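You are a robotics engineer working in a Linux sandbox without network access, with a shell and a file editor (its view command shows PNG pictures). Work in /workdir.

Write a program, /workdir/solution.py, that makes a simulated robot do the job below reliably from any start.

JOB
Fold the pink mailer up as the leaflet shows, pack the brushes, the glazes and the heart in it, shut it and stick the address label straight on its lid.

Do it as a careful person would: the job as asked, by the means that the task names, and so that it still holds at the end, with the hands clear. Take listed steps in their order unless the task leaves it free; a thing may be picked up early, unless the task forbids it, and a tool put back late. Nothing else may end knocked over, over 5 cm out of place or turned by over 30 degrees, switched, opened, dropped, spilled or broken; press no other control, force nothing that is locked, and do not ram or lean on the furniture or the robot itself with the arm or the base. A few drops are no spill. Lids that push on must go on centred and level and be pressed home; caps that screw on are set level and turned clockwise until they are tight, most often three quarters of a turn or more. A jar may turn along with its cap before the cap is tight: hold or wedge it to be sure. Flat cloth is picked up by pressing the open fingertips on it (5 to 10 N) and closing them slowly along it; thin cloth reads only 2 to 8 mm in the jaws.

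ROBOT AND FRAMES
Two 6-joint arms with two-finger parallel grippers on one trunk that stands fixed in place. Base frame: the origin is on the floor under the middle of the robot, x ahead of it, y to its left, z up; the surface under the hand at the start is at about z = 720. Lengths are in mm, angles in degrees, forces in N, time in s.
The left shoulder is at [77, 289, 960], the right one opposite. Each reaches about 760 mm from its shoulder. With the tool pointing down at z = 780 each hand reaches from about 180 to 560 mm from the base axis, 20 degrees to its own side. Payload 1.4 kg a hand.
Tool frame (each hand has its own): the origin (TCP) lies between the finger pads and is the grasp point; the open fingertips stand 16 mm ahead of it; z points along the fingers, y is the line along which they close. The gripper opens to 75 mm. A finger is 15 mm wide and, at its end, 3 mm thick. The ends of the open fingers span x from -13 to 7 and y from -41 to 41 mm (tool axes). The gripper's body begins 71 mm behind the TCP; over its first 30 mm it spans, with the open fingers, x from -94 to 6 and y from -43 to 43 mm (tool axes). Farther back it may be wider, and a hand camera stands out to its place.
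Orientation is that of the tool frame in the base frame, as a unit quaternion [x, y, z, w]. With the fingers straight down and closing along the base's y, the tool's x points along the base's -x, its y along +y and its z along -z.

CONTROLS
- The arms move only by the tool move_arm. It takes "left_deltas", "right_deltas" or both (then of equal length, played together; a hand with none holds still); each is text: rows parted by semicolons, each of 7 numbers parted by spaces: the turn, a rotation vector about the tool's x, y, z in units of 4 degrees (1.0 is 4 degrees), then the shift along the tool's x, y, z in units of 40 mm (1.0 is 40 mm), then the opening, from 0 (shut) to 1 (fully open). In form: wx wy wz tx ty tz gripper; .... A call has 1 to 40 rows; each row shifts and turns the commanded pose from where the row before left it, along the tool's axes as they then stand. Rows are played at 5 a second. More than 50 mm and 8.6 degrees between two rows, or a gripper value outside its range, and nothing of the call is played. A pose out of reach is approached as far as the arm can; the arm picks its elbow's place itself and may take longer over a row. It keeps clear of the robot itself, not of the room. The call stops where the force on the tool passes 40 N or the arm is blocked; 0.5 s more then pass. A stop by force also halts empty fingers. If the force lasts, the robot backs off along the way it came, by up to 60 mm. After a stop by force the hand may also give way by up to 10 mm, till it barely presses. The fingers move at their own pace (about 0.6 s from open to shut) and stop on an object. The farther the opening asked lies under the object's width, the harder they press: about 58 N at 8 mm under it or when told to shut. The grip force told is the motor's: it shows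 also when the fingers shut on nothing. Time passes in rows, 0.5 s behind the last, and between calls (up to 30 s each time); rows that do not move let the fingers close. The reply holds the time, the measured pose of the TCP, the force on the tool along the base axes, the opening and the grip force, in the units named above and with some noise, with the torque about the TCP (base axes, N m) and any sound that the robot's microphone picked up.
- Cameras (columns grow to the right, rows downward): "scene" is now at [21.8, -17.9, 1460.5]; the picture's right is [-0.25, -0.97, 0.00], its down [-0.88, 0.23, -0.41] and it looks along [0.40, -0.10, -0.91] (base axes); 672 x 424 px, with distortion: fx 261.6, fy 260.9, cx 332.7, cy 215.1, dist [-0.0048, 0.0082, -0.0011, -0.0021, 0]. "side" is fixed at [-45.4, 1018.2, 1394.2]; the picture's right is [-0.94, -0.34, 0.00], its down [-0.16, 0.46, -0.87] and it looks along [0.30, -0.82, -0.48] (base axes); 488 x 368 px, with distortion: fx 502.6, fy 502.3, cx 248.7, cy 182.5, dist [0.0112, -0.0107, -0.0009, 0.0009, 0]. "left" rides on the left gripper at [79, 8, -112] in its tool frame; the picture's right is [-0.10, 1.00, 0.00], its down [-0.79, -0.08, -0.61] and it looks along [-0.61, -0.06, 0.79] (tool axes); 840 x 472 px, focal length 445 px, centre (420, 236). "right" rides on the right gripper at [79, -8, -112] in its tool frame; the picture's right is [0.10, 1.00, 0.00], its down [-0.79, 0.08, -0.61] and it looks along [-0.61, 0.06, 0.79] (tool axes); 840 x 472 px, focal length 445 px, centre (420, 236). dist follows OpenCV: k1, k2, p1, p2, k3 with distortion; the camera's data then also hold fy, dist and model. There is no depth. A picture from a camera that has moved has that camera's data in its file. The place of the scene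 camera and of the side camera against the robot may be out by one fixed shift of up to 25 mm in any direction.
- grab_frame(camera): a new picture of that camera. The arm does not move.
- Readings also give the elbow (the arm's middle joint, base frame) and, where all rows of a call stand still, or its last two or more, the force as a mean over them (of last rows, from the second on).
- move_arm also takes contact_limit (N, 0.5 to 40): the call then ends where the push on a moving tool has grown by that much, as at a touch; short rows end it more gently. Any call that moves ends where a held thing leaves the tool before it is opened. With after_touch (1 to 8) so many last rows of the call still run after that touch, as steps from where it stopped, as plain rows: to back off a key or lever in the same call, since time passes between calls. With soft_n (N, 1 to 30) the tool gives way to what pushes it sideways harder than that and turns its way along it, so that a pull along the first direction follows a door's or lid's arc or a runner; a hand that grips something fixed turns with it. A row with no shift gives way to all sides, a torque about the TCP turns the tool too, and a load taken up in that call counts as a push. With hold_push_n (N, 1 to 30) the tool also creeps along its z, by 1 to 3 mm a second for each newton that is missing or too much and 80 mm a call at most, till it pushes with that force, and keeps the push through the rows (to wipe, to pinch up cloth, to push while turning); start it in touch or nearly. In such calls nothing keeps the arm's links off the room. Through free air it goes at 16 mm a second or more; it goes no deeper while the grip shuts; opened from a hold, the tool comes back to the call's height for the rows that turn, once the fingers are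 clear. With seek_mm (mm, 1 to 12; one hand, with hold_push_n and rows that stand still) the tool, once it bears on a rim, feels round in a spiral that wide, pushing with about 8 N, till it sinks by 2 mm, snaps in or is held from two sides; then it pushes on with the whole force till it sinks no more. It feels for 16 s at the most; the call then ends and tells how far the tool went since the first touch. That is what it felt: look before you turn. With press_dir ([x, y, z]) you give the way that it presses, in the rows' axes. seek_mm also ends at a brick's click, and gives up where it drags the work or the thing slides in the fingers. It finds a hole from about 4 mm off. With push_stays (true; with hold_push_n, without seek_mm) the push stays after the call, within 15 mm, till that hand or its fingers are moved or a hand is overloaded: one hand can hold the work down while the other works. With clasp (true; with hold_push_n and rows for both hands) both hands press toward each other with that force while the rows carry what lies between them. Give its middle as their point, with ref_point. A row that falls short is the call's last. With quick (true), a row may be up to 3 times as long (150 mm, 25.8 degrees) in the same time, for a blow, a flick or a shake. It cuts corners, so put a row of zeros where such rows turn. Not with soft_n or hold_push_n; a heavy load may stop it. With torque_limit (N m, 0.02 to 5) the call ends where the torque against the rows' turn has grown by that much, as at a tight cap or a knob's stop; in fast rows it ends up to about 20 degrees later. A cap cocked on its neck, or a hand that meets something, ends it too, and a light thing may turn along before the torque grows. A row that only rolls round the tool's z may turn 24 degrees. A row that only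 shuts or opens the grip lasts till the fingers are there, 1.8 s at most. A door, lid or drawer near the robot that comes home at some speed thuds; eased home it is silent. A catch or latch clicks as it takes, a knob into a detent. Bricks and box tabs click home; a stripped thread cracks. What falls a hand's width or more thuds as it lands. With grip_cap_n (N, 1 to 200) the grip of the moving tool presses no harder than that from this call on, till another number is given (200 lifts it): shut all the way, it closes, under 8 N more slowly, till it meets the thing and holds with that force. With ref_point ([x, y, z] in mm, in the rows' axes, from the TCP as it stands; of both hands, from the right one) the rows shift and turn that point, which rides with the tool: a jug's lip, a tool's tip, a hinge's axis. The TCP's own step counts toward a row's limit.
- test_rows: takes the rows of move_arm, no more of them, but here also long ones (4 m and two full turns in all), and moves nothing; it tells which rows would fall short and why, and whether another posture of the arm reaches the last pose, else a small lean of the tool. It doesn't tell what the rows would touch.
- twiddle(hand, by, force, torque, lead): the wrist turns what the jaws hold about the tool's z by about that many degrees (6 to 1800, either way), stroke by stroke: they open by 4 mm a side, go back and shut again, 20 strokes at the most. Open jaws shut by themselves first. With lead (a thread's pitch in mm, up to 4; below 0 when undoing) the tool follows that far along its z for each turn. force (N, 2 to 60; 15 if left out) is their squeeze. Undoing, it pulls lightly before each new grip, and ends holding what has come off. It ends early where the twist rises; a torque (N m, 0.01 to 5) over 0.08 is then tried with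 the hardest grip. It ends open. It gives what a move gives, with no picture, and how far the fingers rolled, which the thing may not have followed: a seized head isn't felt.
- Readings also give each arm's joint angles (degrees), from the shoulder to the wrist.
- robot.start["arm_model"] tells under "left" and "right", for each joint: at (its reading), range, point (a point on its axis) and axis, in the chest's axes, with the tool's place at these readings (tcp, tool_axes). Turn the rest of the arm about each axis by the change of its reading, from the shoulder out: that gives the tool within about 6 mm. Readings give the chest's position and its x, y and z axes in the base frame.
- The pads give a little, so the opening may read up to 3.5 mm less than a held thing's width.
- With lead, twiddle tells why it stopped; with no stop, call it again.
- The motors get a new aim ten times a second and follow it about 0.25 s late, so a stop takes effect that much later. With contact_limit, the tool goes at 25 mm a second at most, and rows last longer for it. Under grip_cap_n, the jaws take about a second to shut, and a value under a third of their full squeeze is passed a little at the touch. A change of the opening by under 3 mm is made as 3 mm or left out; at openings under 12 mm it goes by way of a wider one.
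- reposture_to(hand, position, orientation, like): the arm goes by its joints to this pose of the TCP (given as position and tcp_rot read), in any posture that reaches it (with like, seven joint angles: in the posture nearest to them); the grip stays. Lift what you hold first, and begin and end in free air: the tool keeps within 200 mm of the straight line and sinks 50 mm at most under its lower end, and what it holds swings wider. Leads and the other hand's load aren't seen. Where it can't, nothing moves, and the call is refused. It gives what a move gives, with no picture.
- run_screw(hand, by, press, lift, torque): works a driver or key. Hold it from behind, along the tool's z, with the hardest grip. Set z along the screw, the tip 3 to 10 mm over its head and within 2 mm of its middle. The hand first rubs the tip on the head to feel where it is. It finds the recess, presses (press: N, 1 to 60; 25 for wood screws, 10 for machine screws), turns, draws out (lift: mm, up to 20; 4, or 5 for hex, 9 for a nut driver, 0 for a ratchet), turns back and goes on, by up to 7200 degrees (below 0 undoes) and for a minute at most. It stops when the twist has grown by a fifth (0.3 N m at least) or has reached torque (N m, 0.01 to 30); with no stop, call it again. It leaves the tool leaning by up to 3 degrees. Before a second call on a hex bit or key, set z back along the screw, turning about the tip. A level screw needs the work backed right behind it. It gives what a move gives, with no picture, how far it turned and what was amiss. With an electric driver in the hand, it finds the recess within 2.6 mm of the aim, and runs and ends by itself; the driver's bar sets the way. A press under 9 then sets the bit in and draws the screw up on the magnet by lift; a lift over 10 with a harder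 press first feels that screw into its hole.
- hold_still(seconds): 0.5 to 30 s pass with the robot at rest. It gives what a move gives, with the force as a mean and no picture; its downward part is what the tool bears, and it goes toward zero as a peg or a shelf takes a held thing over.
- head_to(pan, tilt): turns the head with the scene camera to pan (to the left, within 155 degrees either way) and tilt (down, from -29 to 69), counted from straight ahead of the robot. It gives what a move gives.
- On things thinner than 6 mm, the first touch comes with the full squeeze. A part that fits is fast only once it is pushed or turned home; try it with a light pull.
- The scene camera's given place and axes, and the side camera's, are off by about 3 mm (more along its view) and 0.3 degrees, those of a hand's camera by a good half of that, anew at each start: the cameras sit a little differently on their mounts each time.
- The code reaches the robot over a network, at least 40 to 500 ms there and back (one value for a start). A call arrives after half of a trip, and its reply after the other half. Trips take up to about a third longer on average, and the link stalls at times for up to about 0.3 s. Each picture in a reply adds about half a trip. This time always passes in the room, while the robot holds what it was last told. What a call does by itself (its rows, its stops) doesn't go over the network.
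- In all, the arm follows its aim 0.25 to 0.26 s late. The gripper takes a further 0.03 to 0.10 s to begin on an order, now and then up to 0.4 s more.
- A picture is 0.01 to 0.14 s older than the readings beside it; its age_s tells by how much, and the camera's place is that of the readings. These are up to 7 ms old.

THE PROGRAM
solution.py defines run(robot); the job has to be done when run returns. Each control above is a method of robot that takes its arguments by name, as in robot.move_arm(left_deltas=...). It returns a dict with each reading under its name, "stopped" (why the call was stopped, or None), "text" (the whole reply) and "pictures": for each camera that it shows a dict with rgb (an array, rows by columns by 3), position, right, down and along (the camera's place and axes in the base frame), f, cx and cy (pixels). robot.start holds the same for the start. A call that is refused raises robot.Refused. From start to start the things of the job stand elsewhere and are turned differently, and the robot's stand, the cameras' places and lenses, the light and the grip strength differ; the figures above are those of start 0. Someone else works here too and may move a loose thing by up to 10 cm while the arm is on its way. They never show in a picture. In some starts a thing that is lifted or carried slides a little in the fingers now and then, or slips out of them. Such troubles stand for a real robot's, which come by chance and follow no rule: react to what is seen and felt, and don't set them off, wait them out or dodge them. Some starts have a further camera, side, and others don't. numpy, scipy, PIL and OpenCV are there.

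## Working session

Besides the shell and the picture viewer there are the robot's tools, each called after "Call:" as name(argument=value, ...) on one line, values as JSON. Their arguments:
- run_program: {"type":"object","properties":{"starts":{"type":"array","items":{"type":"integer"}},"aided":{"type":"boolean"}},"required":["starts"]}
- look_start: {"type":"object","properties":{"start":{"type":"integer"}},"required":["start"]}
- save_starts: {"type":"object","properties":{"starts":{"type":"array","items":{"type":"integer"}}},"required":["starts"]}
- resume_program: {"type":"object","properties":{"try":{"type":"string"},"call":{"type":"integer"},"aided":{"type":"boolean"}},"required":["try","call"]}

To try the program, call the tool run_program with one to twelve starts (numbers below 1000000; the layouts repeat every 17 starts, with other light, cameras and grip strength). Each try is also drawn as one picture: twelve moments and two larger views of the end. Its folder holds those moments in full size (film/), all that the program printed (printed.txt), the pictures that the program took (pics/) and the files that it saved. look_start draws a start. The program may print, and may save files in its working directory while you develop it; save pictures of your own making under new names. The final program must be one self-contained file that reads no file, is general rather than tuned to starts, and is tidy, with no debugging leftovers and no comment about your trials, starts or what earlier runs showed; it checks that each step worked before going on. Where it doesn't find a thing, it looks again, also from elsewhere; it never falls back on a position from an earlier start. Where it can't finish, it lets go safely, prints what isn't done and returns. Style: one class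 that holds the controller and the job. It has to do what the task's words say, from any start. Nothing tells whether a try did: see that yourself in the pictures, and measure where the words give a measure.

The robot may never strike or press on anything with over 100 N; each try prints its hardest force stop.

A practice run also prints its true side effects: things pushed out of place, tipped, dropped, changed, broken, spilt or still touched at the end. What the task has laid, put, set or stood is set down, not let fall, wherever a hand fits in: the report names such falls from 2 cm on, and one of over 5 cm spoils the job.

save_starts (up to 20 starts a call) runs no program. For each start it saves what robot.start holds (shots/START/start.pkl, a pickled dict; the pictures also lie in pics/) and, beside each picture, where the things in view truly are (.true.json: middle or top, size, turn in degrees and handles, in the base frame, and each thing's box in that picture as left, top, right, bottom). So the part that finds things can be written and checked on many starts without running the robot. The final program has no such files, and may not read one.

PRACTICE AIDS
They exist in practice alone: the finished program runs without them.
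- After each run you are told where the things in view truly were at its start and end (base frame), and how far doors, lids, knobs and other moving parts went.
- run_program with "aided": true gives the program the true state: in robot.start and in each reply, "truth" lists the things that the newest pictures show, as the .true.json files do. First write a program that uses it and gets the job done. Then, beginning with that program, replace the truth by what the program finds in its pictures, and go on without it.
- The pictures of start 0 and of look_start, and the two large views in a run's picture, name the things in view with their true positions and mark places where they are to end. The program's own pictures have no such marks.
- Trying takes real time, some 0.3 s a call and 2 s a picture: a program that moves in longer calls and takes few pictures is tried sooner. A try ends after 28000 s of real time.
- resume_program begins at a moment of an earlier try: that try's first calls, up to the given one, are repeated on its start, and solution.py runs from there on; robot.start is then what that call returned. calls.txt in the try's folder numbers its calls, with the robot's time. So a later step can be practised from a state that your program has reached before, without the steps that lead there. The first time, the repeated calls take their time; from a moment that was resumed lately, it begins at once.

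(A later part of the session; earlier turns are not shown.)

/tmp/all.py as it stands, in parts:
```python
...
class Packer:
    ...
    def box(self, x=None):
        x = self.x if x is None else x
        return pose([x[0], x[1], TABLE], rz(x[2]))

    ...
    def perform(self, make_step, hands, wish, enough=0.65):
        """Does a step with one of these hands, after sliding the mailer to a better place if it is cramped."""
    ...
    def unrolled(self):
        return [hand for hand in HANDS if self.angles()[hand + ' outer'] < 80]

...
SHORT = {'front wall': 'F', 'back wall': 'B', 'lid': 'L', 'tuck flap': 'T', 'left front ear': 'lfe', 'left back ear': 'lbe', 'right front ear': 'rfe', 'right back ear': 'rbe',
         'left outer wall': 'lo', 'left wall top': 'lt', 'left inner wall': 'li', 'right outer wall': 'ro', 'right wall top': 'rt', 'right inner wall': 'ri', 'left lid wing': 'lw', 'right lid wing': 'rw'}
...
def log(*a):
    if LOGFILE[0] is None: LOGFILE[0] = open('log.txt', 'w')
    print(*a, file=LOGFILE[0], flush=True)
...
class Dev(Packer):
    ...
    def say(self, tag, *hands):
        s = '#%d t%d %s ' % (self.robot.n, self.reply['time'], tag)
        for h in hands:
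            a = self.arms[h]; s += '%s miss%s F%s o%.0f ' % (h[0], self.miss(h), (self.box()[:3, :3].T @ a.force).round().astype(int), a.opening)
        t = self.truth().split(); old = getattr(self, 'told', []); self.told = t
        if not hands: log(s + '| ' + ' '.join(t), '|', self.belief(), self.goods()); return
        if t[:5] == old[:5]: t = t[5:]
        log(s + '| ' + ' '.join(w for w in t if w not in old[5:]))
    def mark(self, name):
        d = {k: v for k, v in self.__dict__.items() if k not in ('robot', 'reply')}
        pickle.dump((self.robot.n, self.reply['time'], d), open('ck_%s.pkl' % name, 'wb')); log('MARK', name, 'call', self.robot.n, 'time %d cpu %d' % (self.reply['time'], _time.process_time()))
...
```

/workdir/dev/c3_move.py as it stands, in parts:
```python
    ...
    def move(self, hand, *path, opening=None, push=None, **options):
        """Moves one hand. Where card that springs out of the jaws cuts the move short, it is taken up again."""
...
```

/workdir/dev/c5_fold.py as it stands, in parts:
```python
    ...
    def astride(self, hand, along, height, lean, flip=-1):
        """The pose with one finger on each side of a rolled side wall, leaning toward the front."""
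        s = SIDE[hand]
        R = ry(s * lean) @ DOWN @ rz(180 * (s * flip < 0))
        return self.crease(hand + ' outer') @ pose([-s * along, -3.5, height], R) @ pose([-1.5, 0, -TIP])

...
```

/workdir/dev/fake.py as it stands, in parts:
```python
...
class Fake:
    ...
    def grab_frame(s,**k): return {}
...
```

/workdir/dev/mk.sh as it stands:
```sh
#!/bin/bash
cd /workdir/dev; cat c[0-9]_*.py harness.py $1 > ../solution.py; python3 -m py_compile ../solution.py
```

```bash
cd /workdir; ls runs | tail -20
```

```text
052_start19
052_start20
052_start21
052_start22
053_start8
054_start23
054_start24
054_start25
054_start26
054_start27
054_start28
055_start25
056_start25
057_start25
058_start25
059_start25
060_start25
061_start25
062_start25
063_start25
```

```bash
cd /workdir; grep -n -E "roll [0-9]|squeezed|mid|deep|eased|light|press|knead|upright|!" runs/062_start25/log.txt | cut -c1-170 | head -50; echo; grep -n -E "roll [5-9]|squeezed|mid|deep|pressed|knead|upright|!" runs/063_start25/log.txt | cut -c1-170 | head -30
```

```text
21:#320 t795 roll 0 l miss[-2.9 -1.2  1. ] F[-5 -2  2] o0 | box[367, -33, 722] y-93 t0 rbe94 lt-1 li9
22:#321 t798 roll 1 l miss[-1.3 -3.1 -1.3] F[-2  0 -1] o0 | box[368, -33, 721] y-93 t0 B85 lo8 lt9 li33
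23:#322 t800 roll 2 l miss[ 0.1 -2.6 -0.6] F[-1  1  0] o40 | lo36 lt11 li34
24:#323 t802 roll 3 l miss[-1.2 -0.7  0.7] F[-2  1  0] o70 | lo66 lt8 li29
25:#324 t804 roll 4 l miss[-0.5 -3.1  0.6] F[-2  1  3] o60 | lfe93 lo91 li27
26:#325 t805 roll 5 l miss[3.  0.8 6. ] F[-2  1  3] o49 | lbe100 lt27 li42
27:#326 t807 roll 6 l miss[4.  7.2 9. ] F[1 0 2] o34 | lfe95 lbe99 lo90 lt61
28:#327 t808 upright r miss[5.3 6.2 4.7] F[3 1 9] o2 | box[368, -33, 722] y-93 t1 lfe96 rbe95 lt65
29:#328 t810 roll 7 l miss[ 4.1  8.4 11.6] F[-1 -3  6] o22 | lfe92 lo89 lt58 li79
30:#329 t812 roll 8 l miss[ 6.4  8.7 14.1] F[-3 -3  6] o11 | box[368, -33, 722] y-93 t0 lfe89 lbe90 rbe94 lt52 li114
31:#330 t813 squeezed l miss[ 6.3  8.7 14. ] F[-2 -2  6] o11 | lt51 li116
32:  !335 ["left hand out of reach, approached as far as the arm can: row 1 (row 1: the arm can't take that pose from this posture; short by 0.0 mm and 4.0 degrees)"]
33:#336 t818 mid l miss[ 2.6 -2.8 -7.2] F[ 0  0 14] o15 | box[365, -26, 721] y-92 t0 B88 lbe89 rfe91 rbe93 lo90 li120
34:#337 t820 deep l miss[ 1.6 -1.   5.7] F[ -4 -10  29] o15 | box[365, -26, 721] y-93 t0 lfe90 lt63 li109
35:MARK deep call 337 time 820 cpu 31
36:#338 t821 eased l miss[1.6 3.5 8.5] F[-4 -9 22] o15 | box[366, -27, 721] y-93 t0 lt66 li106
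37:#339 t822 light l miss[0.4 4.2 8.7] F[-6 -6 23] o11 | lt68 li109
38:#340 t823 press14 l miss[-1.   0.3  2. ] F[-6 -9 33] o10 | 
39:  !341 ['stopped in row 2 (left hand): the force on the tool passed its limit at 42 N (the readings are from after the stop); the commanded pose is now the measured on
40:#341 t825 press22 l miss[0. 0. 0.] F[-2 -1  5] o9 | box[369, -28, 723] y-93 t1 lfe89 li111
41:#342 t827 press30 l miss[ -1.6 -11.3 -14.7] F[ 3  4 26] o9 | box[368, -28, 722] y-94 t0 lt70 li109
42:#343 t828 knead l miss[ -0.3 -12.3 -15.5] F[ 5  5 28] o12 | lo89 li108
43:#344 t829 knead l miss[ -1.  -13.1 -15.7] F[ 4  5 25] o9 | box[367, -28, 722] y-94 t0 lt74 li106
44:  !345 ['heard: click, click']
45:#345 t831 knead l miss[  1.3 -16.9 -18.4] F[ 4  7 27] o12 | box[367, -27, 721] y-94 t0 lt82 li96
46:#346 t832 knead l miss[  0.1 -17.  -19. ] F[ 4  6 28] o9 | box[367, -27, 722] y-94 t0 lt85 li94
47:#347 t833 knead l miss[  0.5 -18.2 -20. ] F[ 2  5 30] o13 | lt88 li91
48:#348 t834 knead l miss[  0.3 -18.4 -20. ] F[ 3  8 30] o9 | box[367, -27, 722] y-93 t0 B87 lt89 li90

31:#324 t805 roll 5 l miss[ 2.2 -1.7  3.1] F[-1  0  0] o49 | lfe94 lbe104 lt32 li42
32:#325 t806 roll 6 l miss[2.7 4.7 6.9] F[-1 -2  4] o34 | lfe96 lbe99 lo89 lt63 li45
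33:#326 t808 upright r miss[4.7 8.5 4.9] F[ 4  0 11] o2 | box[370, -35, 722] y-92 t1 lfe97 lo90 lt64 li47
34:#327 t809 roll 7 l miss[3.4 5.2 7.8] F[-1 -3  6] o21 | lfe90 lbe94 lo89 lt58 li86
35:#328 t811 roll 8 l miss[ 6.1  5.8 10.7] F[-1 -2  6] o10 | box[370, -35, 722] y-92 t0 lfe89 lbe89 lt55 li116
36:#329 t812 squeezed l miss[ 5.3  5.9 10.3] F[-1 -2  6] o8 | lfe90 lbe90 lo90 lt53 li122
37:#331 t815 mid l miss[ 3.3  0.1 -0.9] F[2 1 4] o13 | box[368, -29, 721] y-92 t0 lfe89 rbe95 lt52 li121
38:#332 t816 deep l miss[ 1.4 -5.9  3.7] F[-2 -3 17] o13 | box[367, -28, 721] y-91 t0 lfe90 lt56 li118
39:#333 t818 pressed l miss[ 1.  -6.7  2.2] F[-3 -4 24] o13 | box[367, -28, 721] y-92 t0 lfe89 lt64 li111
40:#334 t818 knead l miss[-0.6 -6.3  1.2] F[-2 -4 26] o13 | lt68 li107
41:#335 t820 knead l miss[-0.6 -6.2  1.4] F[-3 -4 26] o9 | lbe89 lt70 li110
42:#336 t821 knead l miss[ 0.1 -5.4  2. ] F[-3 -4 27] o13 | lfe90 lbe90 lt69 li109
43:#337 t823 knead l miss[-0.6 -5.3  1.9] F[-3 -4 26] o9 | lbe89 li110
44:#338 t824 knead l miss[-0.2 -4.8  1.8] F[-2 -5 27] o13 | lbe90 li109
45:#339 t825 knead l miss[-1.1 -4.3  2. ] F[-2 -5 25] o9 | lbe89 li110
46:#340 t826 knead l miss[-0.6 -5.4  1.4] F[ 0 -3 25] o13 | lbe90 li106
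47:#341 t828 knead l miss[-1.  -4.9  1.7] F[-1 -4 26] o9 | box[367, -29, 721] y-92 t0 lfe89 lbe89 li110
48:#342 t829 knead l miss[-2.3 -7.8 -2. ] F[-1 -3 27] o13 | lo89 li108
49:#343 t830 knead l miss[-3.3 -7.  -2.1] F[-1 -4 26] o9 | lo90 li110
50:#344 t831 knead l miss[-3.3 -9.  -4.1] F[-1 -2 29] o13 | lo89 li108
51:#345 t833 knead l miss[-4.2 -8.7 -4.4] F[-2 -4 29] o9 | lfe90 lo90 lt68 li111
52:#346 t834 knead l miss[-3.4 -9.2 -4.7] F[ 0 -2 30] o13 | lfe89 lo89 lt69 li108
53:#347 t835 knead l miss[-4.  -8.9 -5. ] F[-1 -4 29] o9 | lo90 li110
54:#348 t836 knead l miss[-2.8 -9.5 -5. ] F[-1 -3 33] o13 | lbe90 li108
55:#349 t838 knead l miss[-3.7 -9.3 -5.2] F[-1 -3 31] o9 | lbe89 li110
56:#350 t839 knead l miss[-2.5 -9.3 -5.1] F[-1 -2 33] o13 | lfe90 lbe90 li109
57:#351 t840 knead l miss[-3.4 -9.2 -5.1] F[-1 -3 30] o9 | lfe89 lbe89 lt68 li111
58:#352 t841 knead l miss[-2.5 -9.4 -5.4] F[ 0 -1 34] o13 | lo89 lt70 li107
59:  !353 ['stopped in row 1 (left hand): the force on the tool passed its limit at 42 N (the readings are from after the stop); the commanded pose is now the measured on
60:#353 t843 knead l miss[0. 0. 0.] F[-2  0  5] o8 | box[370, -31, 723] y-92 t1 lo90 lt68 li111
```

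```bash
cd /workdir; cat runs/040_start8/printed.txt | cut -c1-200 | tail -32; ls runs/063_start25/ runs/063_start25/film
```

```text
#308 held r miss[ 0.2  5.9 -0.5] F[-2  1  0] o2 | box[381, -16, 722] y-97 t1
#309 125 r miss[-0.8  3.2 -0.6] F[-1  0  0] o2 | F87 rfe124
#310 92 r miss[-0.2  2.6 -1.1] F[ 0  0 -1] o2 | box[380, -16, 722] y-97 t0 rfe91
#312 off r miss[ 2.5 -1.  -2.9] F[ 1  0 -2] o24 | rfe89
box[380, -16, 722] y-97 t1 F87 B88 lfe89 rfe89 rbe91 lo89 lt92 li87 ri15
MARK ear call 314
roll right [21.9 30.  40.5 16.7 58.7] room 0.62
#318 roll 0 r miss[ 6.4 -2.2  1.7] F[  8 -11  16] o0 | box[380, -16, 723] y-97 t1 li87 ro-1 ri17
#319 roll 1 r miss[ 1.   0.  -4.8] F[1 1 0] o0 | box[381, -16, 723] y-97 t1 ro3 rt11 ri39
#320 roll 2 r miss[-0.1  0.3 -4.1] F[ 1 -1  3] o40 | ro32 rt13 ri46
#321 roll 3 r miss[ 1.7  2.8 -0.8] F[2 0 2] o70 | ro68 rt8 ri36
#322 roll 4 r miss[ 0.4  2.7 -1. ] F[ 2 -1  2] o61 | rfe90 ro90 rt10 ri39
#323 roll 5 r miss[-1.7 11.4  8.8] F[ 3 -1  2] o49 | rt16 ri58
#324 roll 6 r miss[ 0.1 12.4  3.9] F[ 0 -1  2] o35 | box[381, -15, 722] y-97 t1 rfe89 li88 ro89 rt13 ri108
#325 roll 7 r miss[-0.3 11.6  4. ] F[ 2 -1  2] o22 | box[381, -15, 722] y-97 t0 rbe89 rt11 ri135
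#326 roll 8 r miss[-2.9 11.5  5.9] F[ 2 -1  5] o13 | rfe90 rbe90 ro90 rt29 ri134
#327 squeezed r miss[-1.9 11.4  5.7] F[ 3 -2  3] o11 | rt39 ri130
MARK sq2 call 327
#329 mid r miss[-1.8 13.2 11.1] F[ 2 -2 12] o14 | box[381, -15, 721] y-97 t0 rt42 ri127
#330 deep r miss[-2.  12.3 10.4] F[ 2 -1 14] o13 | rt50 ri123
#331 pressed r miss[ 1.  12.   8.8] F[ 1 -3 24] o13 | rfe89 rbe89 ro89 rt69 ri106
#332 knead r miss[ 2.3 11.2  8.5] F[ 2 -1 24] o9 | ro90 rt72 ri107
  !333 ['heard: click, click']
#333 knead r miss[ 0.9 11.8  7.7] F[ 0 -1 21] o13 | ro89 rt80 ri98
#334 knead r miss[ 2.5 11.5  7.2] F[ 1 -1 22] o9 | rt82
#335 knead r miss[ 1.2 11.8  7. ] F[ 1 -1 21] o13 | rfe90 rbe90 ro90 rt85 ri94
#336 knead r miss[ 2.3 11.8  6.7] F[ 3 -2 22] o9 | rfe89 rbe89 rt90 ri90
#337 knead r miss[ 1.6 11.4  6.3] F[ 1  0 23] o13 | rt89 ri89
True
box[381, -15, 721] y-97 t0 F87 B88 lfe89 rfe89 rbe89 lo89 lt92 li88 ro90 rt89 ri89
box[383, -9, 721] y-104 t0 F89 B89 lfe89 rfe89 rbe89 lo89 lt91 li88 ro89 rt89 ri90
MARK tray call 346
runs/063_start25/:
calls.txt
ck_bending_the_back_ear_by_80_degrees.pkl
ck_bending_the_front_by_38_degrees.pkl
ck_bending_the_front_by_66_degrees.pkl
ck_bending_the_front_ear_by_80_degrees.pkl
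ck_bending_the_inner_by_9_degrees.pkl
ck_wall2.pkl
data.pkl
film
film.png
log.txt
pics
printed.txt
solution.py

runs/063_start25/film:
00_680s.png
01_718s.png
02_737s.png
03_788s.png
04_829s.png
05_875s.png
06_875s.png
07_909s.png
08_942s.png
09_1008s.png
10_1032s.png
11_1032s.png
```

```bash
cd /workdir; cat > dev/full.py <<'F'
import re,sys
# full.py log from to keys
st={}; a,b=int(sys.argv[2]),int(sys.argv[3]); keys=sys.argv[4].split(',')
for l in open(sys.argv[1]):
    if l.startswith('  !'): 
        if a<=int(l.split()[0][1:])<=b: print(l[:110].rstrip())
    if not l.startswith('#') or '|' not in l: continue
    p=l.split('|')
    for k,v in re.findall(r'\b([a-zA-Z]+)(-?\d+)\b',p[1]): st[k]=v
    m=re.search(r'box\[(.*?)\]',p[1]); 
    if m: st['box']=m.group(1).replace(' ','')
    if a<=int(l.split()[0][1:])<=b: print(p[0],'|',' '.join(k+st.get(k,'0') for k in keys))
F
python3 dev/full.py runs/063_start25/log.txt 324 340 F,B,lfe,lbe,lo,lt,li,t; python3 dev/full.py runs/062_start25/log.txt 329 348 F,B,lfe,lbe,lo,lt,li,t;
```

```text
#324 t805 roll 5 l miss[ 2.2 -1.7  3.1] F[-1  0  0] o49  | F77 B85 lfe94 lbe104 lo91 lt32 li42 t0
#325 t806 roll 6 l miss[2.7 4.7 6.9] F[-1 -2  4] o34  | F77 B85 lfe96 lbe99 lo89 lt63 li45 t0
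#326 t808 upright r miss[4.7 8.5 4.9] F[ 4  0 11] o2  | F77 B85 lfe97 lbe99 lo90 lt64 li47 t1
#327 t809 roll 7 l miss[3.4 5.2 7.8] F[-1 -3  6] o21  | F77 B85 lfe90 lbe94 lo89 lt58 li86 t1
#328 t811 roll 8 l miss[ 6.1  5.8 10.7] F[-1 -2  6] o10  | F77 B85 lfe89 lbe89 lo89 lt55 li116 t0
#329 t812 squeezed l miss[ 5.3  5.9 10.3] F[-1 -2  6] o8  | F77 B85 lfe90 lbe90 lo90 lt53 li122 t0
#331 t815 mid l miss[ 3.3  0.1 -0.9] F[2 1 4] o13  | F77 B85 lfe89 lbe90 lo90 lt52 li121 t0
#332 t816 deep l miss[ 1.4 -5.9  3.7] F[-2 -3 17] o13  | F77 B85 lfe90 lbe90 lo90 lt56 li118 t0
#333 t818 pressed l miss[ 1.  -6.7  2.2] F[-3 -4 24] o13  | F77 B85 lfe89 lbe90 lo90 lt64 li111 t0
#334 t818 knead l miss[-0.6 -6.3  1.2] F[-2 -4 26] o13  | F77 B85 lfe89 lbe90 lo90 lt68 li107 t0
#335 t820 knead l miss[-0.6 -6.2  1.4] F[-3 -4 26] o9  | F77 B85 lfe89 lbe89 lo90 lt70 li110 t0
#336 t821 knead l miss[ 0.1 -5.4  2. ] F[-3 -4 27] o13  | F77 B85 lfe90 lbe90 lo90 lt69 li109 t0
#337 t823 knead l miss[-0.6 -5.3  1.9] F[-3 -4 26] o9  | F77 B85 lfe90 lbe89 lo90 lt69 li110 t0
#338 t824 knead l miss[-0.2 -4.8  1.8] F[-2 -5 27] o13  | F77 B85 lfe90 lbe90 lo90 lt69 li109 t0
#339 t825 knead l miss[-1.1 -4.3  2. ] F[-2 -5 25] o9  | F77 B85 lfe90 lbe89 lo90 lt69 li110 t0
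#340 t826 knead l miss[-0.6 -5.4  1.4] F[ 0 -3 25] o13  | F77 B85 lfe90 lbe90 lo90 lt69 li106 t0
#329 t812 roll 8 l miss[ 6.4  8.7 14.1] F[-3 -3  6] o11  | F77 B85 lfe89 lbe90 lo89 lt52 li114 t0
#330 t813 squeezed l miss[ 6.3  8.7 14. ] F[-2 -2  6] o11  | F77 B85 lfe89 lbe90 lo89 lt51 li116 t0
  !335 ["left hand out of reach, approached as far as the arm can: row 1 (row 1: the arm can't take that pose
#336 t818 mid l miss[ 2.6 -2.8 -7.2] F[ 0  0 14] o15  | F77 B88 lfe89 lbe89 lo90 lt51 li120 t0
#337 t820 deep l miss[ 1.6 -1.   5.7] F[ -4 -10  29] o15  | F77 B88 lfe90 lbe89 lo90 lt63 li109 t0
#338 t821 eased l miss[1.6 3.5 8.5] F[-4 -9 22] o15  | F77 B88 lfe90 lbe89 lo90 lt66 li106 t0
#339 t822 light l miss[0.4 4.2 8.7] F[-6 -6 23] o11  | F77 B88 lfe90 lbe89 lo90 lt68 li109 t0
#340 t823 press14 l miss[-1.   0.3  2. ] F[-6 -9 33] o10  | F77 B88 lfe90 lbe89 lo90 lt68 li109 t0
  !341 ['stopped in row 2 (left hand): the force on the tool passed its limit at 42 N (the readings are from a
#341 t825 press22 l miss[0. 0. 0.] F[-2 -1  5] o9  | F77 B88 lfe89 lbe89 lo90 lt68 li111 t1
#342 t827 press30 l miss[ -1.6 -11.3 -14.7] F[ 3  4 26] o9  | F77 B88 lfe89 lbe89 lo90 lt70 li109 t0
#343 t828 knead l miss[ -0.3 -12.3 -15.5] F[ 5  5 28] o12  | F77 B88 lfe89 lbe89 lo89 lt70 li108 t0
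#344 t829 knead l miss[ -1.  -13.1 -15.7] F[ 4  5 25] o9  | F77 B88 lfe89 lbe89 lo89 lt74 li106 t0
  !345 ['heard: click, click']
#345 t831 knead l miss[  1.3 -16.9 -18.4] F[ 4  7 27] o12  | F77 B88 lfe89 lbe89 lo89 lt82 li96 t0
#346 t832 knead l miss[  0.1 -17.  -19. ] F[ 4  6 28] o9  | F77 B88 lfe89 lbe89 lo89 lt85 li94 t0
#347 t833 knead l miss[  0.5 -18.2 -20. ] F[ 2  5 30] o13  | F77 B88 lfe89 lbe89 lo89 lt88 li91 t0
#348 t834 knead l miss[  0.3 -18.4 -20. ] F[ 3  8 30] o9  | F77 B87 lfe89 lbe89 lo89 lt89 li90 t0
```

View /workdir/runs/063_start25/film/04_829s.png

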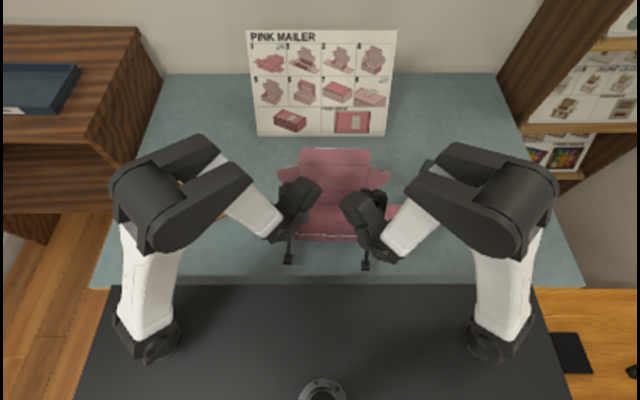

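```bash
cd /workdir; python3 dev/full.py runs/063_start25/log.txt 290 323 F,B,lfe,lbe,lo,lt,li,t | cut -c1-150; python3 dev/full.py runs/063_start25/log.txt 352 375 F,B,lfe,lbe,lo,lt,li,t | cut -c1-150; tail -5 runs/062_start25/log.txt; cat runs/062_start25/printed.txt | tail -5 | cut -c1-600
```

```text
#290 t736 watched  | F77 B0 lfe0 lbe99 lo0 lt0 li16 t0
#295 t749 holds l miss[-3.6 -3.6 -1.4] F[ 0 -1 12] o60  | F77 B0 lfe92 lbe99 lo0 lt-4 li3 t0
#299 t754 pinched r miss[-1.3  0.9  0.3] F[ 1 -3  0] o2  | F77 B0 lfe92 lbe99 lo0 lt-3 li3 t0
#300 t759 raised r miss[0.7 4.8 1.9] F[ 1 -2  8] o2  | F77 B0 lfe92 lbe99 lo0 lt-3 li3 t0
#309 t775 pinched r miss[-0.2  0.7  1.1] F[ 1 -3  1] o2  | F77 B24 lfe92 lbe99 lo0 lt-3 li2 t0
#310 t779 raised r miss[0.6 1.5 0.4] F[ 1 -2  7] o2  | F77 B24 lfe92 lbe99 lo0 lt-3 li2 t0
#314 t787 watched  | F77 B84 lfe92 lbe99 lo0 lt-3 li10 t0
#319 t795 roll 0 l miss[-4.5 -2.8 -1.6] F[-5  0  1] o0  | F77 B85 lfe92 lbe99 lo0 lt-2 li7 t0
#320 t797 roll 1 l miss[-1.8 -7.1 -4.4] F[-3  1 -1] o0  | F77 B85 lfe92 lbe99 lo6 lt9 li33 t0
#321 t799 roll 2 l miss[ 0.  -5.4 -3.5] F[-2  2 -1] o40  | F77 B85 lfe92 lbe99 lo34 lt11 li36 t0
#322 t801 roll 3 l miss[-0.9 -5.1 -3.8] F[-2  1  2] o70  | F77 B85 lfe92 lbe99 lo67 lt8 li28 t0
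#323 t803 roll 4 l miss[-2.2 -5.5 -3.9] F[-2  0  2] o60  | F77 B85 lfe93 lbe99 lo91 lt8 li28 t0
#352 t841 knead l miss[-2.5 -9.4 -5.4] F[ 0 -1 34] o13  | F77 B85 lfe89 lbe89 lo89 lt70 li107 t0
  !353 ['stopped in row 1 (left hand): the force on the tool passed its limit at 42 N (the readings are from a
#353 t843 knead l miss[0. 0. 0.] F[-2  0  5] o8  | F77 B85 lfe89 lbe89 lo90 lt68 li111 t1
#354 t844 knead l miss[ 1.5 -2.3 -2.4] F[-1  1  9] o13  | F77 B85 lfe90 lbe89 lo89 lt67 li109 t0
#355 t845 knead l miss[ 0.2 -1.8 -3. ] F[-1  2 11] o9  | F77 B85 lfe89 lbe89 lo90 lt68 li111 t0
#356 t846 knead l miss[ 0.4 -5.1 -5.5] F[ 0  2 17] o13  | F77 B85 lfe90 lbe89 lo90 lt69 li105 t0
#357 t847 knead l miss[-0.8 -5.1 -5.5] F[-1  0 17] o8  | F77 B85 lfe89 lbe89 lo90 lt69 li110 t0
#358 t848 knead l miss[-0.6 -8.4 -8.7] F[-1  0 24] o12  | F77 B85 lfe91 lbe90 lo90 lt68 li106 t0
#359 t849 knead l miss[-1.5 -9.  -8.9] F[ 0  1 22] o9  | F77 B85 lfe89 lbe89 lo90 lt69 li110 t0
#360 t850 knead l miss[ -1.1 -12.2 -13.8] F[ 3  5 26] o12  | F77 B85 lfe89 lbe89 lo89 lt69 li106 t0
#361 t852 knead l miss[ -2.3 -12.1 -14. ] F[ 2  4 25] o8  | F77 B85 lfe89 lbe89 lo90 lt69 li110 t0
#371 t875 watched  | F77 B41 lfe86 lbe89 lo51 lt39 li67 t0
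#371 t875 STEP roll  | F77 B41 lfe86 lbe89 lo51 lt39 li67 t0
  !345 ['heard: click, click']
#345 t831 knead l miss[  1.3 -16.9 -18.4] F[ 4  7 27] o12 | box[367, -27, 721] y-94 t0 lt82 li96
#346 t832 knead l miss[  0.1 -17.  -19. ] F[ 4  6 28] o9 | box[367, -27, 722] y-94 t0 lt85 li94
#347 t833 knead l miss[  0.5 -18.2 -20. ] F[ 2  5 30] o13 | lt88 li91
#348 t834 knead l miss[  0.3 -18.4 -20. ] F[ 3  8 30] o9 | box[367, -27, 722] y-93 t0 B87 lt89 li90
too many troubles
```

```bash
cd /workdir; grep -o "F[0-9][0-9]* " runs/040_start8/printed.txt | uniq | tr -d '\n'; echo; cat runs/038_start8/printed.txt | cut -c1-180 | tail -32
```

```text
F87 F86 F87 F89 
#276 push l miss[1.9 6.7 1.4] F[-2 -3 30] o16 | 
    ff 8.5 [36.8 -5.4 13.3] lean 54 89.2 75.5 95.6
#278 cap25 l miss[1.6 6.8 1.5] F[-3 -3 31] o15 | B88 lfe90 lt74 li97
    ff 21.9 [36.9 -5.1 13.4] lean 54 89.6 74.4 97.0
#280 full l miss[1.1 6.6 1.6] F[-2 -3 32] o12 | lo90 lt70 li104
    ff 51.9 [36.7 -4.6 13.5] lean 54 90.1 70.5 104.1
#281 open l miss[0.9 6.9 2.1] F[-2 -4 28] o13 | lt69 li105
    ff 1.5 [37.  -4.4 14.1] lean 54 90.1 69.8 105.2
#283 full l miss[-0.5  7.2  2. ] F[-3 -2 27] o9 | lfe89 lt71 li108
    ff 52.0 [37.3 -3.  13.9] lean 54 90.0 71.9 108.3
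  !284 ['heard: click, click']
#284 open l miss[1.  7.3 1.6] F[-2 -1 25] o13 | lfe90 lt79 li99
    ff 1.0 [37.4 -4.5 13.6] lean 54 90.4 79.6 99.7
#286 full l miss[0.1 7.  1.3] F[-2 -2 26] o9 | lfe89 lt82 li97
    ff 52.0 [37.1 -3.5 13.2] lean 54 90.1 82.6 97.8
box[378, -16, 721] y-98 t0 B88 lfe89 rfe78 rbe91 lo90 lt82 li97
MARK end call 288
```

```bash
cd /workdir; cat > solution.py <<'F'
import cv2
def run(robot):
    for c in ('scene','left','right','side'):
        r=robot.grab_frame(camera=c)
        print(c,' '.join('%s=%.1f'%(t['name'][12:].replace(' ','_'),t['now']) for t in r['truth'] if t['name'].startswith('pink mailer ') and abs(t['now'])>1))
F
```

```text
(no output)
```

Call:
resume_program(try="063_start25", call=346, aided=true)

```text
start 25: the program crashed; ended at 835 s after 1 calls; force stops 0; side effects: kit box right back ear is still touched; kit box left roll is still touched; picture: runs/064_start25/film.png
truly, at the start (base frame, mm): pink mailer middle [375.0, -1.0, 721.0], turned -76.0 degrees; brushes middle [533.0, 399.0, 738.0], turned -58.0 degrees; pink mailer inside top [379.0, 0.0, 723.0], turned -76.0 degrees; glazes middle [471.0, 357.0, 739.0], turned -53.0 degrees; heart middle [419.0, 298.0, 738.0], turned -62.0 degrees; address label middle [413.0, -312.0, 795.0], turned -116.0 degrees; label feeder middle [453.0, -332.0, 757.0], turned -116.0 degrees; pink mailer left inner wall middle [326.0, 192.0, 721.0], turned to 0.0 degrees (shut 90.0, open 0.0); pink mailer left wall top middle [334.0, 159.0, 721.0], turned to -0.0 degrees (shut 90.0, open 0.0); pink mailer left outer wall middle [343.0, 125.0, 721.0], turned to -0.0 degrees (shut 90.0, open 0.0); pink mailer left back ear middle [432.0, 139.0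, 721.0], turned to 0.0 degrees (shut 90.0, open 0.0); pink mailer left front ear middle [259.0, 94.0, 721.0], turned to -0.0 degrees (shut 90.0, open 0.0); goods board middle [471.0, 357.0, 725.0], turned -56.0 degrees; pink mailer left lid wing middle [523.0, 151.0, 721.0], turned to 0.0 degrees (shut 90.0, open 0.0); pink mailer right inner wall middle [425.0, -194.0, 721.0], turned to 0.0 degrees (shut 90.0, open 0.0); pink mailer back wall middle [463.0, 22.0, 721.0], turned to -0.0 degrees (shut 90.0, open 0.0)
truly, at the end (base frame, mm): pink mailer middle [367.0, -29.0, 721.0], turned -92.0 degrees; brushes middle [533.0, 399.0, 738.0], turned -58.0 degrees; pink mailer inside top [371.0, -29.0, 723.0], turned -92.0 degrees; glazes middle [471.0, 357.0, 739.0], turned -53.0 degrees; heart middle [419.0, 298.0, 738.0], turned -62.0 degrees; address label middle [413.0, -312.0, 795.0], turned -116.0 degrees; pink mailer left back ear middle [405.0, 65.0, 753.0], turned to 89.6 degrees (shut 90.0, open 0.0); pink mailer left outer wall middle [371.0, 70.0, 753.0], turned to 89.8 degrees (shut 90.0, open 0.0); pink mailer left inner wall middle [371.0, 62.0, 756.0], turned to 108.7 degrees (shut 90.0, open 0.0); pink mailer left wall top middle [371.0, 66.0, 786.0], turned to 69.9 degrees (shut 90.0, open 0.0); pink mailer right front ear middle [327.0, -121.0, 755.0], turned to 92.3 degrees (shut 90.0, open 0.0); pink mailer left front ear middle [334.0, 68.0, 755.0], turned to 89.7 degrees (shut 90.0, open 0.0); pink mailer right outer wall middle [362.0, -159.0, 722.0], turned to 0.0 degrees (shut 90.0, open 0.0); pink mailer right wall top middle [361.0, -194.0, 722.0], turned to 0.5 degrees (shut 90.0, open 0.0); pink mailer right lid wing middle [429.0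, -141.0, 842.0], turned to 0.4 degrees (shut 90.0, open 0.0); pink mailer back wall middle [428.0, -31.0, 753.0], turned to 86.7 degrees (shut 90.0, open 0.0)
truly, parts that move: pink mailer left inner wall turns from 90 (shut) to 0 (open) degrees: 0 at the start, 0 to 122.7 on the way, 108.7 at the end; pink mailer left wall top turns from 90 (shut) to 0 (open) degrees: -0 at the start, -4 to 70.1 on the way, 69.9 at the end; pink mailer left outer wall turns from 90 (shut) to 0 (open) degrees: -0 at the start, -0.1 to 91.3 on the way, 89.8 at the end; pink mailer left back ear turns from 90 (shut) to 0 (open) degrees: 0 at the start, 0 to 104.1 on the way, 89.6 at the end; pink mailer left front ear turns from 90 (shut) to 0 (open) degrees: -0 at the start, -0 to 97 on the way, 89.7 at the end; pink mailer left lid wing turns from 90 (shut) to 0 (open) degrees: 0 at the start, 0 to 0.5 on the way, 0.4 at the end; pink mailer right inner wall turns from 90 (shut) to 0 (open) degrees: 0 at the start, 0 to 12.2 on the way, 12.2 at the end; pink mailer back wall turns from 90 (shut) to 0 (open) degrees: -0 at the start, -0.1 to 86.7 on the way, 86.7 at the end
Traceback (most recent call last):
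  File "solution.py", line 5, in run
    print(c,' '.join('%s=%.1f'%(t['name'][12:].replace(' ','_'),t['now']) for t in r['truth'] if t['name'].startswith('pink mailer ') and abs(t['now'])>1))
            ~~~~~~~~^^^^^^^^^^^^^^^^^^^^^^^^^^^^^^^^^^^^^^^^^^^^^^^^^^^^^^^^^^^^^^^^^^^^^^^^^^^^^^^^^^^^^^^^^^^^^^^^^^^^^^^^^^^^^^^^^^^^^^^^^^^^^^^^^^^^^^
  File "solution.py", line 5, in <genexpr>
    print(c,' '.join('%s=%.1f'%(t['name'][12:].replace(' ','_'),t['now']) for t in r['truth'] if t['name'].startswith('pink mailer ') and abs(t['now'])>1))
                                                                                                                                              ~^^^^^^^
KeyError: 'now'
```

```bash
cd /workdir
cat > dev/e58.py <<'F'
CK='/workdir/runs/054_start25/ck_lifting_the_inner_walls.pkl'
def experiment(j):
    def seat(hand):
        self=j; arm=self.arms[hand]
        del j.seat; self.mark('squeezed')
        self.move(hand, opening=15, firm=False)
        self.move(hand, self.astride(hand, 26, 22, 45), push=[0, 0, -6], step=4, swing=2, firm=False); self.say('mid', hand)
        self.move(hand, self.astride(hand, 28, 10, 47), step=3, firm=False); self.say('deep', hand)
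        arm.bearing = np.array([6, 0, -55.0])
        self.move(hand, push=[0, 0, -14], firm=False); self.say('pressed', hand)
        for c in ('side','left','right','scene'):
            r=self.robot.grab_frame(camera=c)
            log(c,' '.join('%s=%.1f'%(SHORT[t['name'][12:]],t['now']) for t in r['truth'] if t['name'][12:] in SHORT))
        self.mark('pressed')
        for k in range(3):
            for fx in (9,-9):
                self.move(hand, push=self.box()[:3,:3]@[fx,0,-14], firm=False); self.say('dither %d'%fx, hand)
        self.move(hand, opening=0, grip_cap_n=5, firm=False); self.say('light', hand)
        for k in range(4):
            for fx in (9,-9):
                self.move(hand, push=self.box()[:3,:3]@[fx,0,-14], firm=False); self.say('dither %d'%fx, hand)
        raise KeyboardInterrupt
    j.seat=seat
    j.perform(j.roll, j.unrolled(), 'first wall')
F
bash dev/mk.sh e58.py
```

```text
(no output)
```

Call:
resume_program(try="054_start25", call=276, aided=true)

```text
start 25: the program ran to its end; ended at 850 s after 79 calls; force stops 0; side effects: kit box right back ear is still touched; kit box left inner is still touched; kit box left roll is still touched; picture: runs/065_start25/film.png
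truly, at the start (base frame, mm): pink mailer middle [375.0, -1.0, 721.0], turned -76.0 degrees; brushes middle [533.0, 399.0, 738.0], turned -58.0 degrees; pink mailer inside top [379.0, 0.0, 723.0], turned -76.0 degrees; glazes middle [471.0, 357.0, 739.0], turned -53.0 degrees; heart middle [419.0, 298.0, 738.0], turned -62.0 degrees; address label middle [413.0, -312.0, 795.0], turned -116.0 degrees; label feeder middle [453.0, -332.0, 757.0], turned -116.0 degrees; pink mailer left inner wall middle [326.0, 192.0, 721.0], turned to 0.0 degrees (shut 90.0, open 0.0); pink mailer left wall top middle [334.0, 159.0, 721.0], turned to -0.0 degrees (shut 90.0, open 0.0); pink mailer left outer wall middle [343.0, 125.0, 721.0], turned to -0.0 degrees (shut 90.0, open 0.0); pink mailer left back ear middle [432.0, 139.0, 721.0], turned to 0.0 degrees (shut 90.0, open 0.0); pink mailer left front ear middle [259.0, 94.0, 721.0], turned to -0.0 degrees (shut 90.0, open 0.0); goods board middle [471.0, 357.0, 725.0], turned -56.0 degrees; pink mailer left lid wing middle [523.0, 151.0, 721.0], turned to 0.0 degrees (shut 90.0, open 0.0); pink mailer right inner wall middle [425.0, -194.0, 721.0], turned to 0.0 degrees (shut 90.0, open 0.0); pink mailer back wall middle [463.0, 22.0, 721.0], turned to -0.0 degrees (shut 90.0, open 0.0)
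truly, at the end (base frame, mm): pink mailer middle [364.0, -32.0, 722.0], turned -94.0 degrees; brushes middle [533.0, 399.0, 738.0], turned -58.0 degrees; pink mailer inside top [368.0, -33.0, 723.0], turned -94.0 degrees; glazes middle [471.0, 357.0, 739.0], turned -53.0 degrees; heart middle [419.0, 298.0, 738.0], turned -62.0 degrees; address label middle [413.0, -312.0, 795.0], turned -116.0 degrees; pink mailer left outer wall middle [371.0, 66.0, 753.0], turned to 89.6 degrees (shut 90.0, open 0.0); pink mailer left inner wall middle [370.0, 57.0, 756.0], turned to 105.3 degrees (shut 90.0, open 0.0); pink mailer left wall top middle [370.0, 63.0, 786.0], turned to 70.3 degrees (shut 90.0, open 0.0); pink mailer right front ear middle [320.0, -123.0, 755.0], turned to 92.3 degrees (shut 90.0, open 0.0); pink mailer left front ear middle [334.0, 65.0, 755.0], turned to 89.6 degrees (shut 90.0, open 0.0); pink mailer right outer wall middle [354.0, -162.0, 722.0], turned to 0.1 degrees (shut 90.0, open 0.0); pink mailer right wall top middle [352.0, -197.0, 722.0], turned to 0.5 degrees (shut 90.0, open 0.0); pink mailer right lid wing middle [420.0, -147.0, 843.0], turned to 0.4 degrees (shut 90.0, open 0.0); pink mailer back wall middle [424.0, -37.0, 753.0], turned to 87.0 degrees (shut 90.0, open 0.0); pink mailer left lid wing middle [436.0, 73.0, 842.0], turned to 0.4 degrees (shut 90.0, open 0.0)
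truly, parts that move: pink mailer left inner wall turns from 90 (shut) to 0 (open) degrees: 0 at the start, 0 to 117.9 on the way, 105.3 at the end; pink mailer left wall top turns from 90 (shut) to 0 (open) degrees: -0 at the start, -3.8 to 72.7 on the way, 70.3 at the end; pink mailer left outer wall turns from 90 (shut) to 0 (open) degrees: -0 at the start, -0 to 91.1 on the way, 89.6 at the end; pink mailer left back ear turns from 90 (shut) to 0 (open) degrees: 0 at the start, 0 to 100.1 on the way, 90 at the end; pink mailer left front ear turns from 90 (shut) to 0 (open) degrees: -0 at the start, -0 to 95.9 on the way, 89.6 at the end; pink mailer left lid wing turns from 90 (shut) to 0 (open) degrees: 0 at the start, 0 to 0.5 on the way, 0.4 at the end; pink mailer right inner wall turns from 90 (shut) to 0 (open) degrees: 0 at the start, 0 to 12.2 on the way, 12.2 at the end; pink mailer back wall turns from 90 (shut) to 0 (open) degrees: -0 at the start, -0.1 to 87.1 on the way, 87 at the end
too many troubles
```

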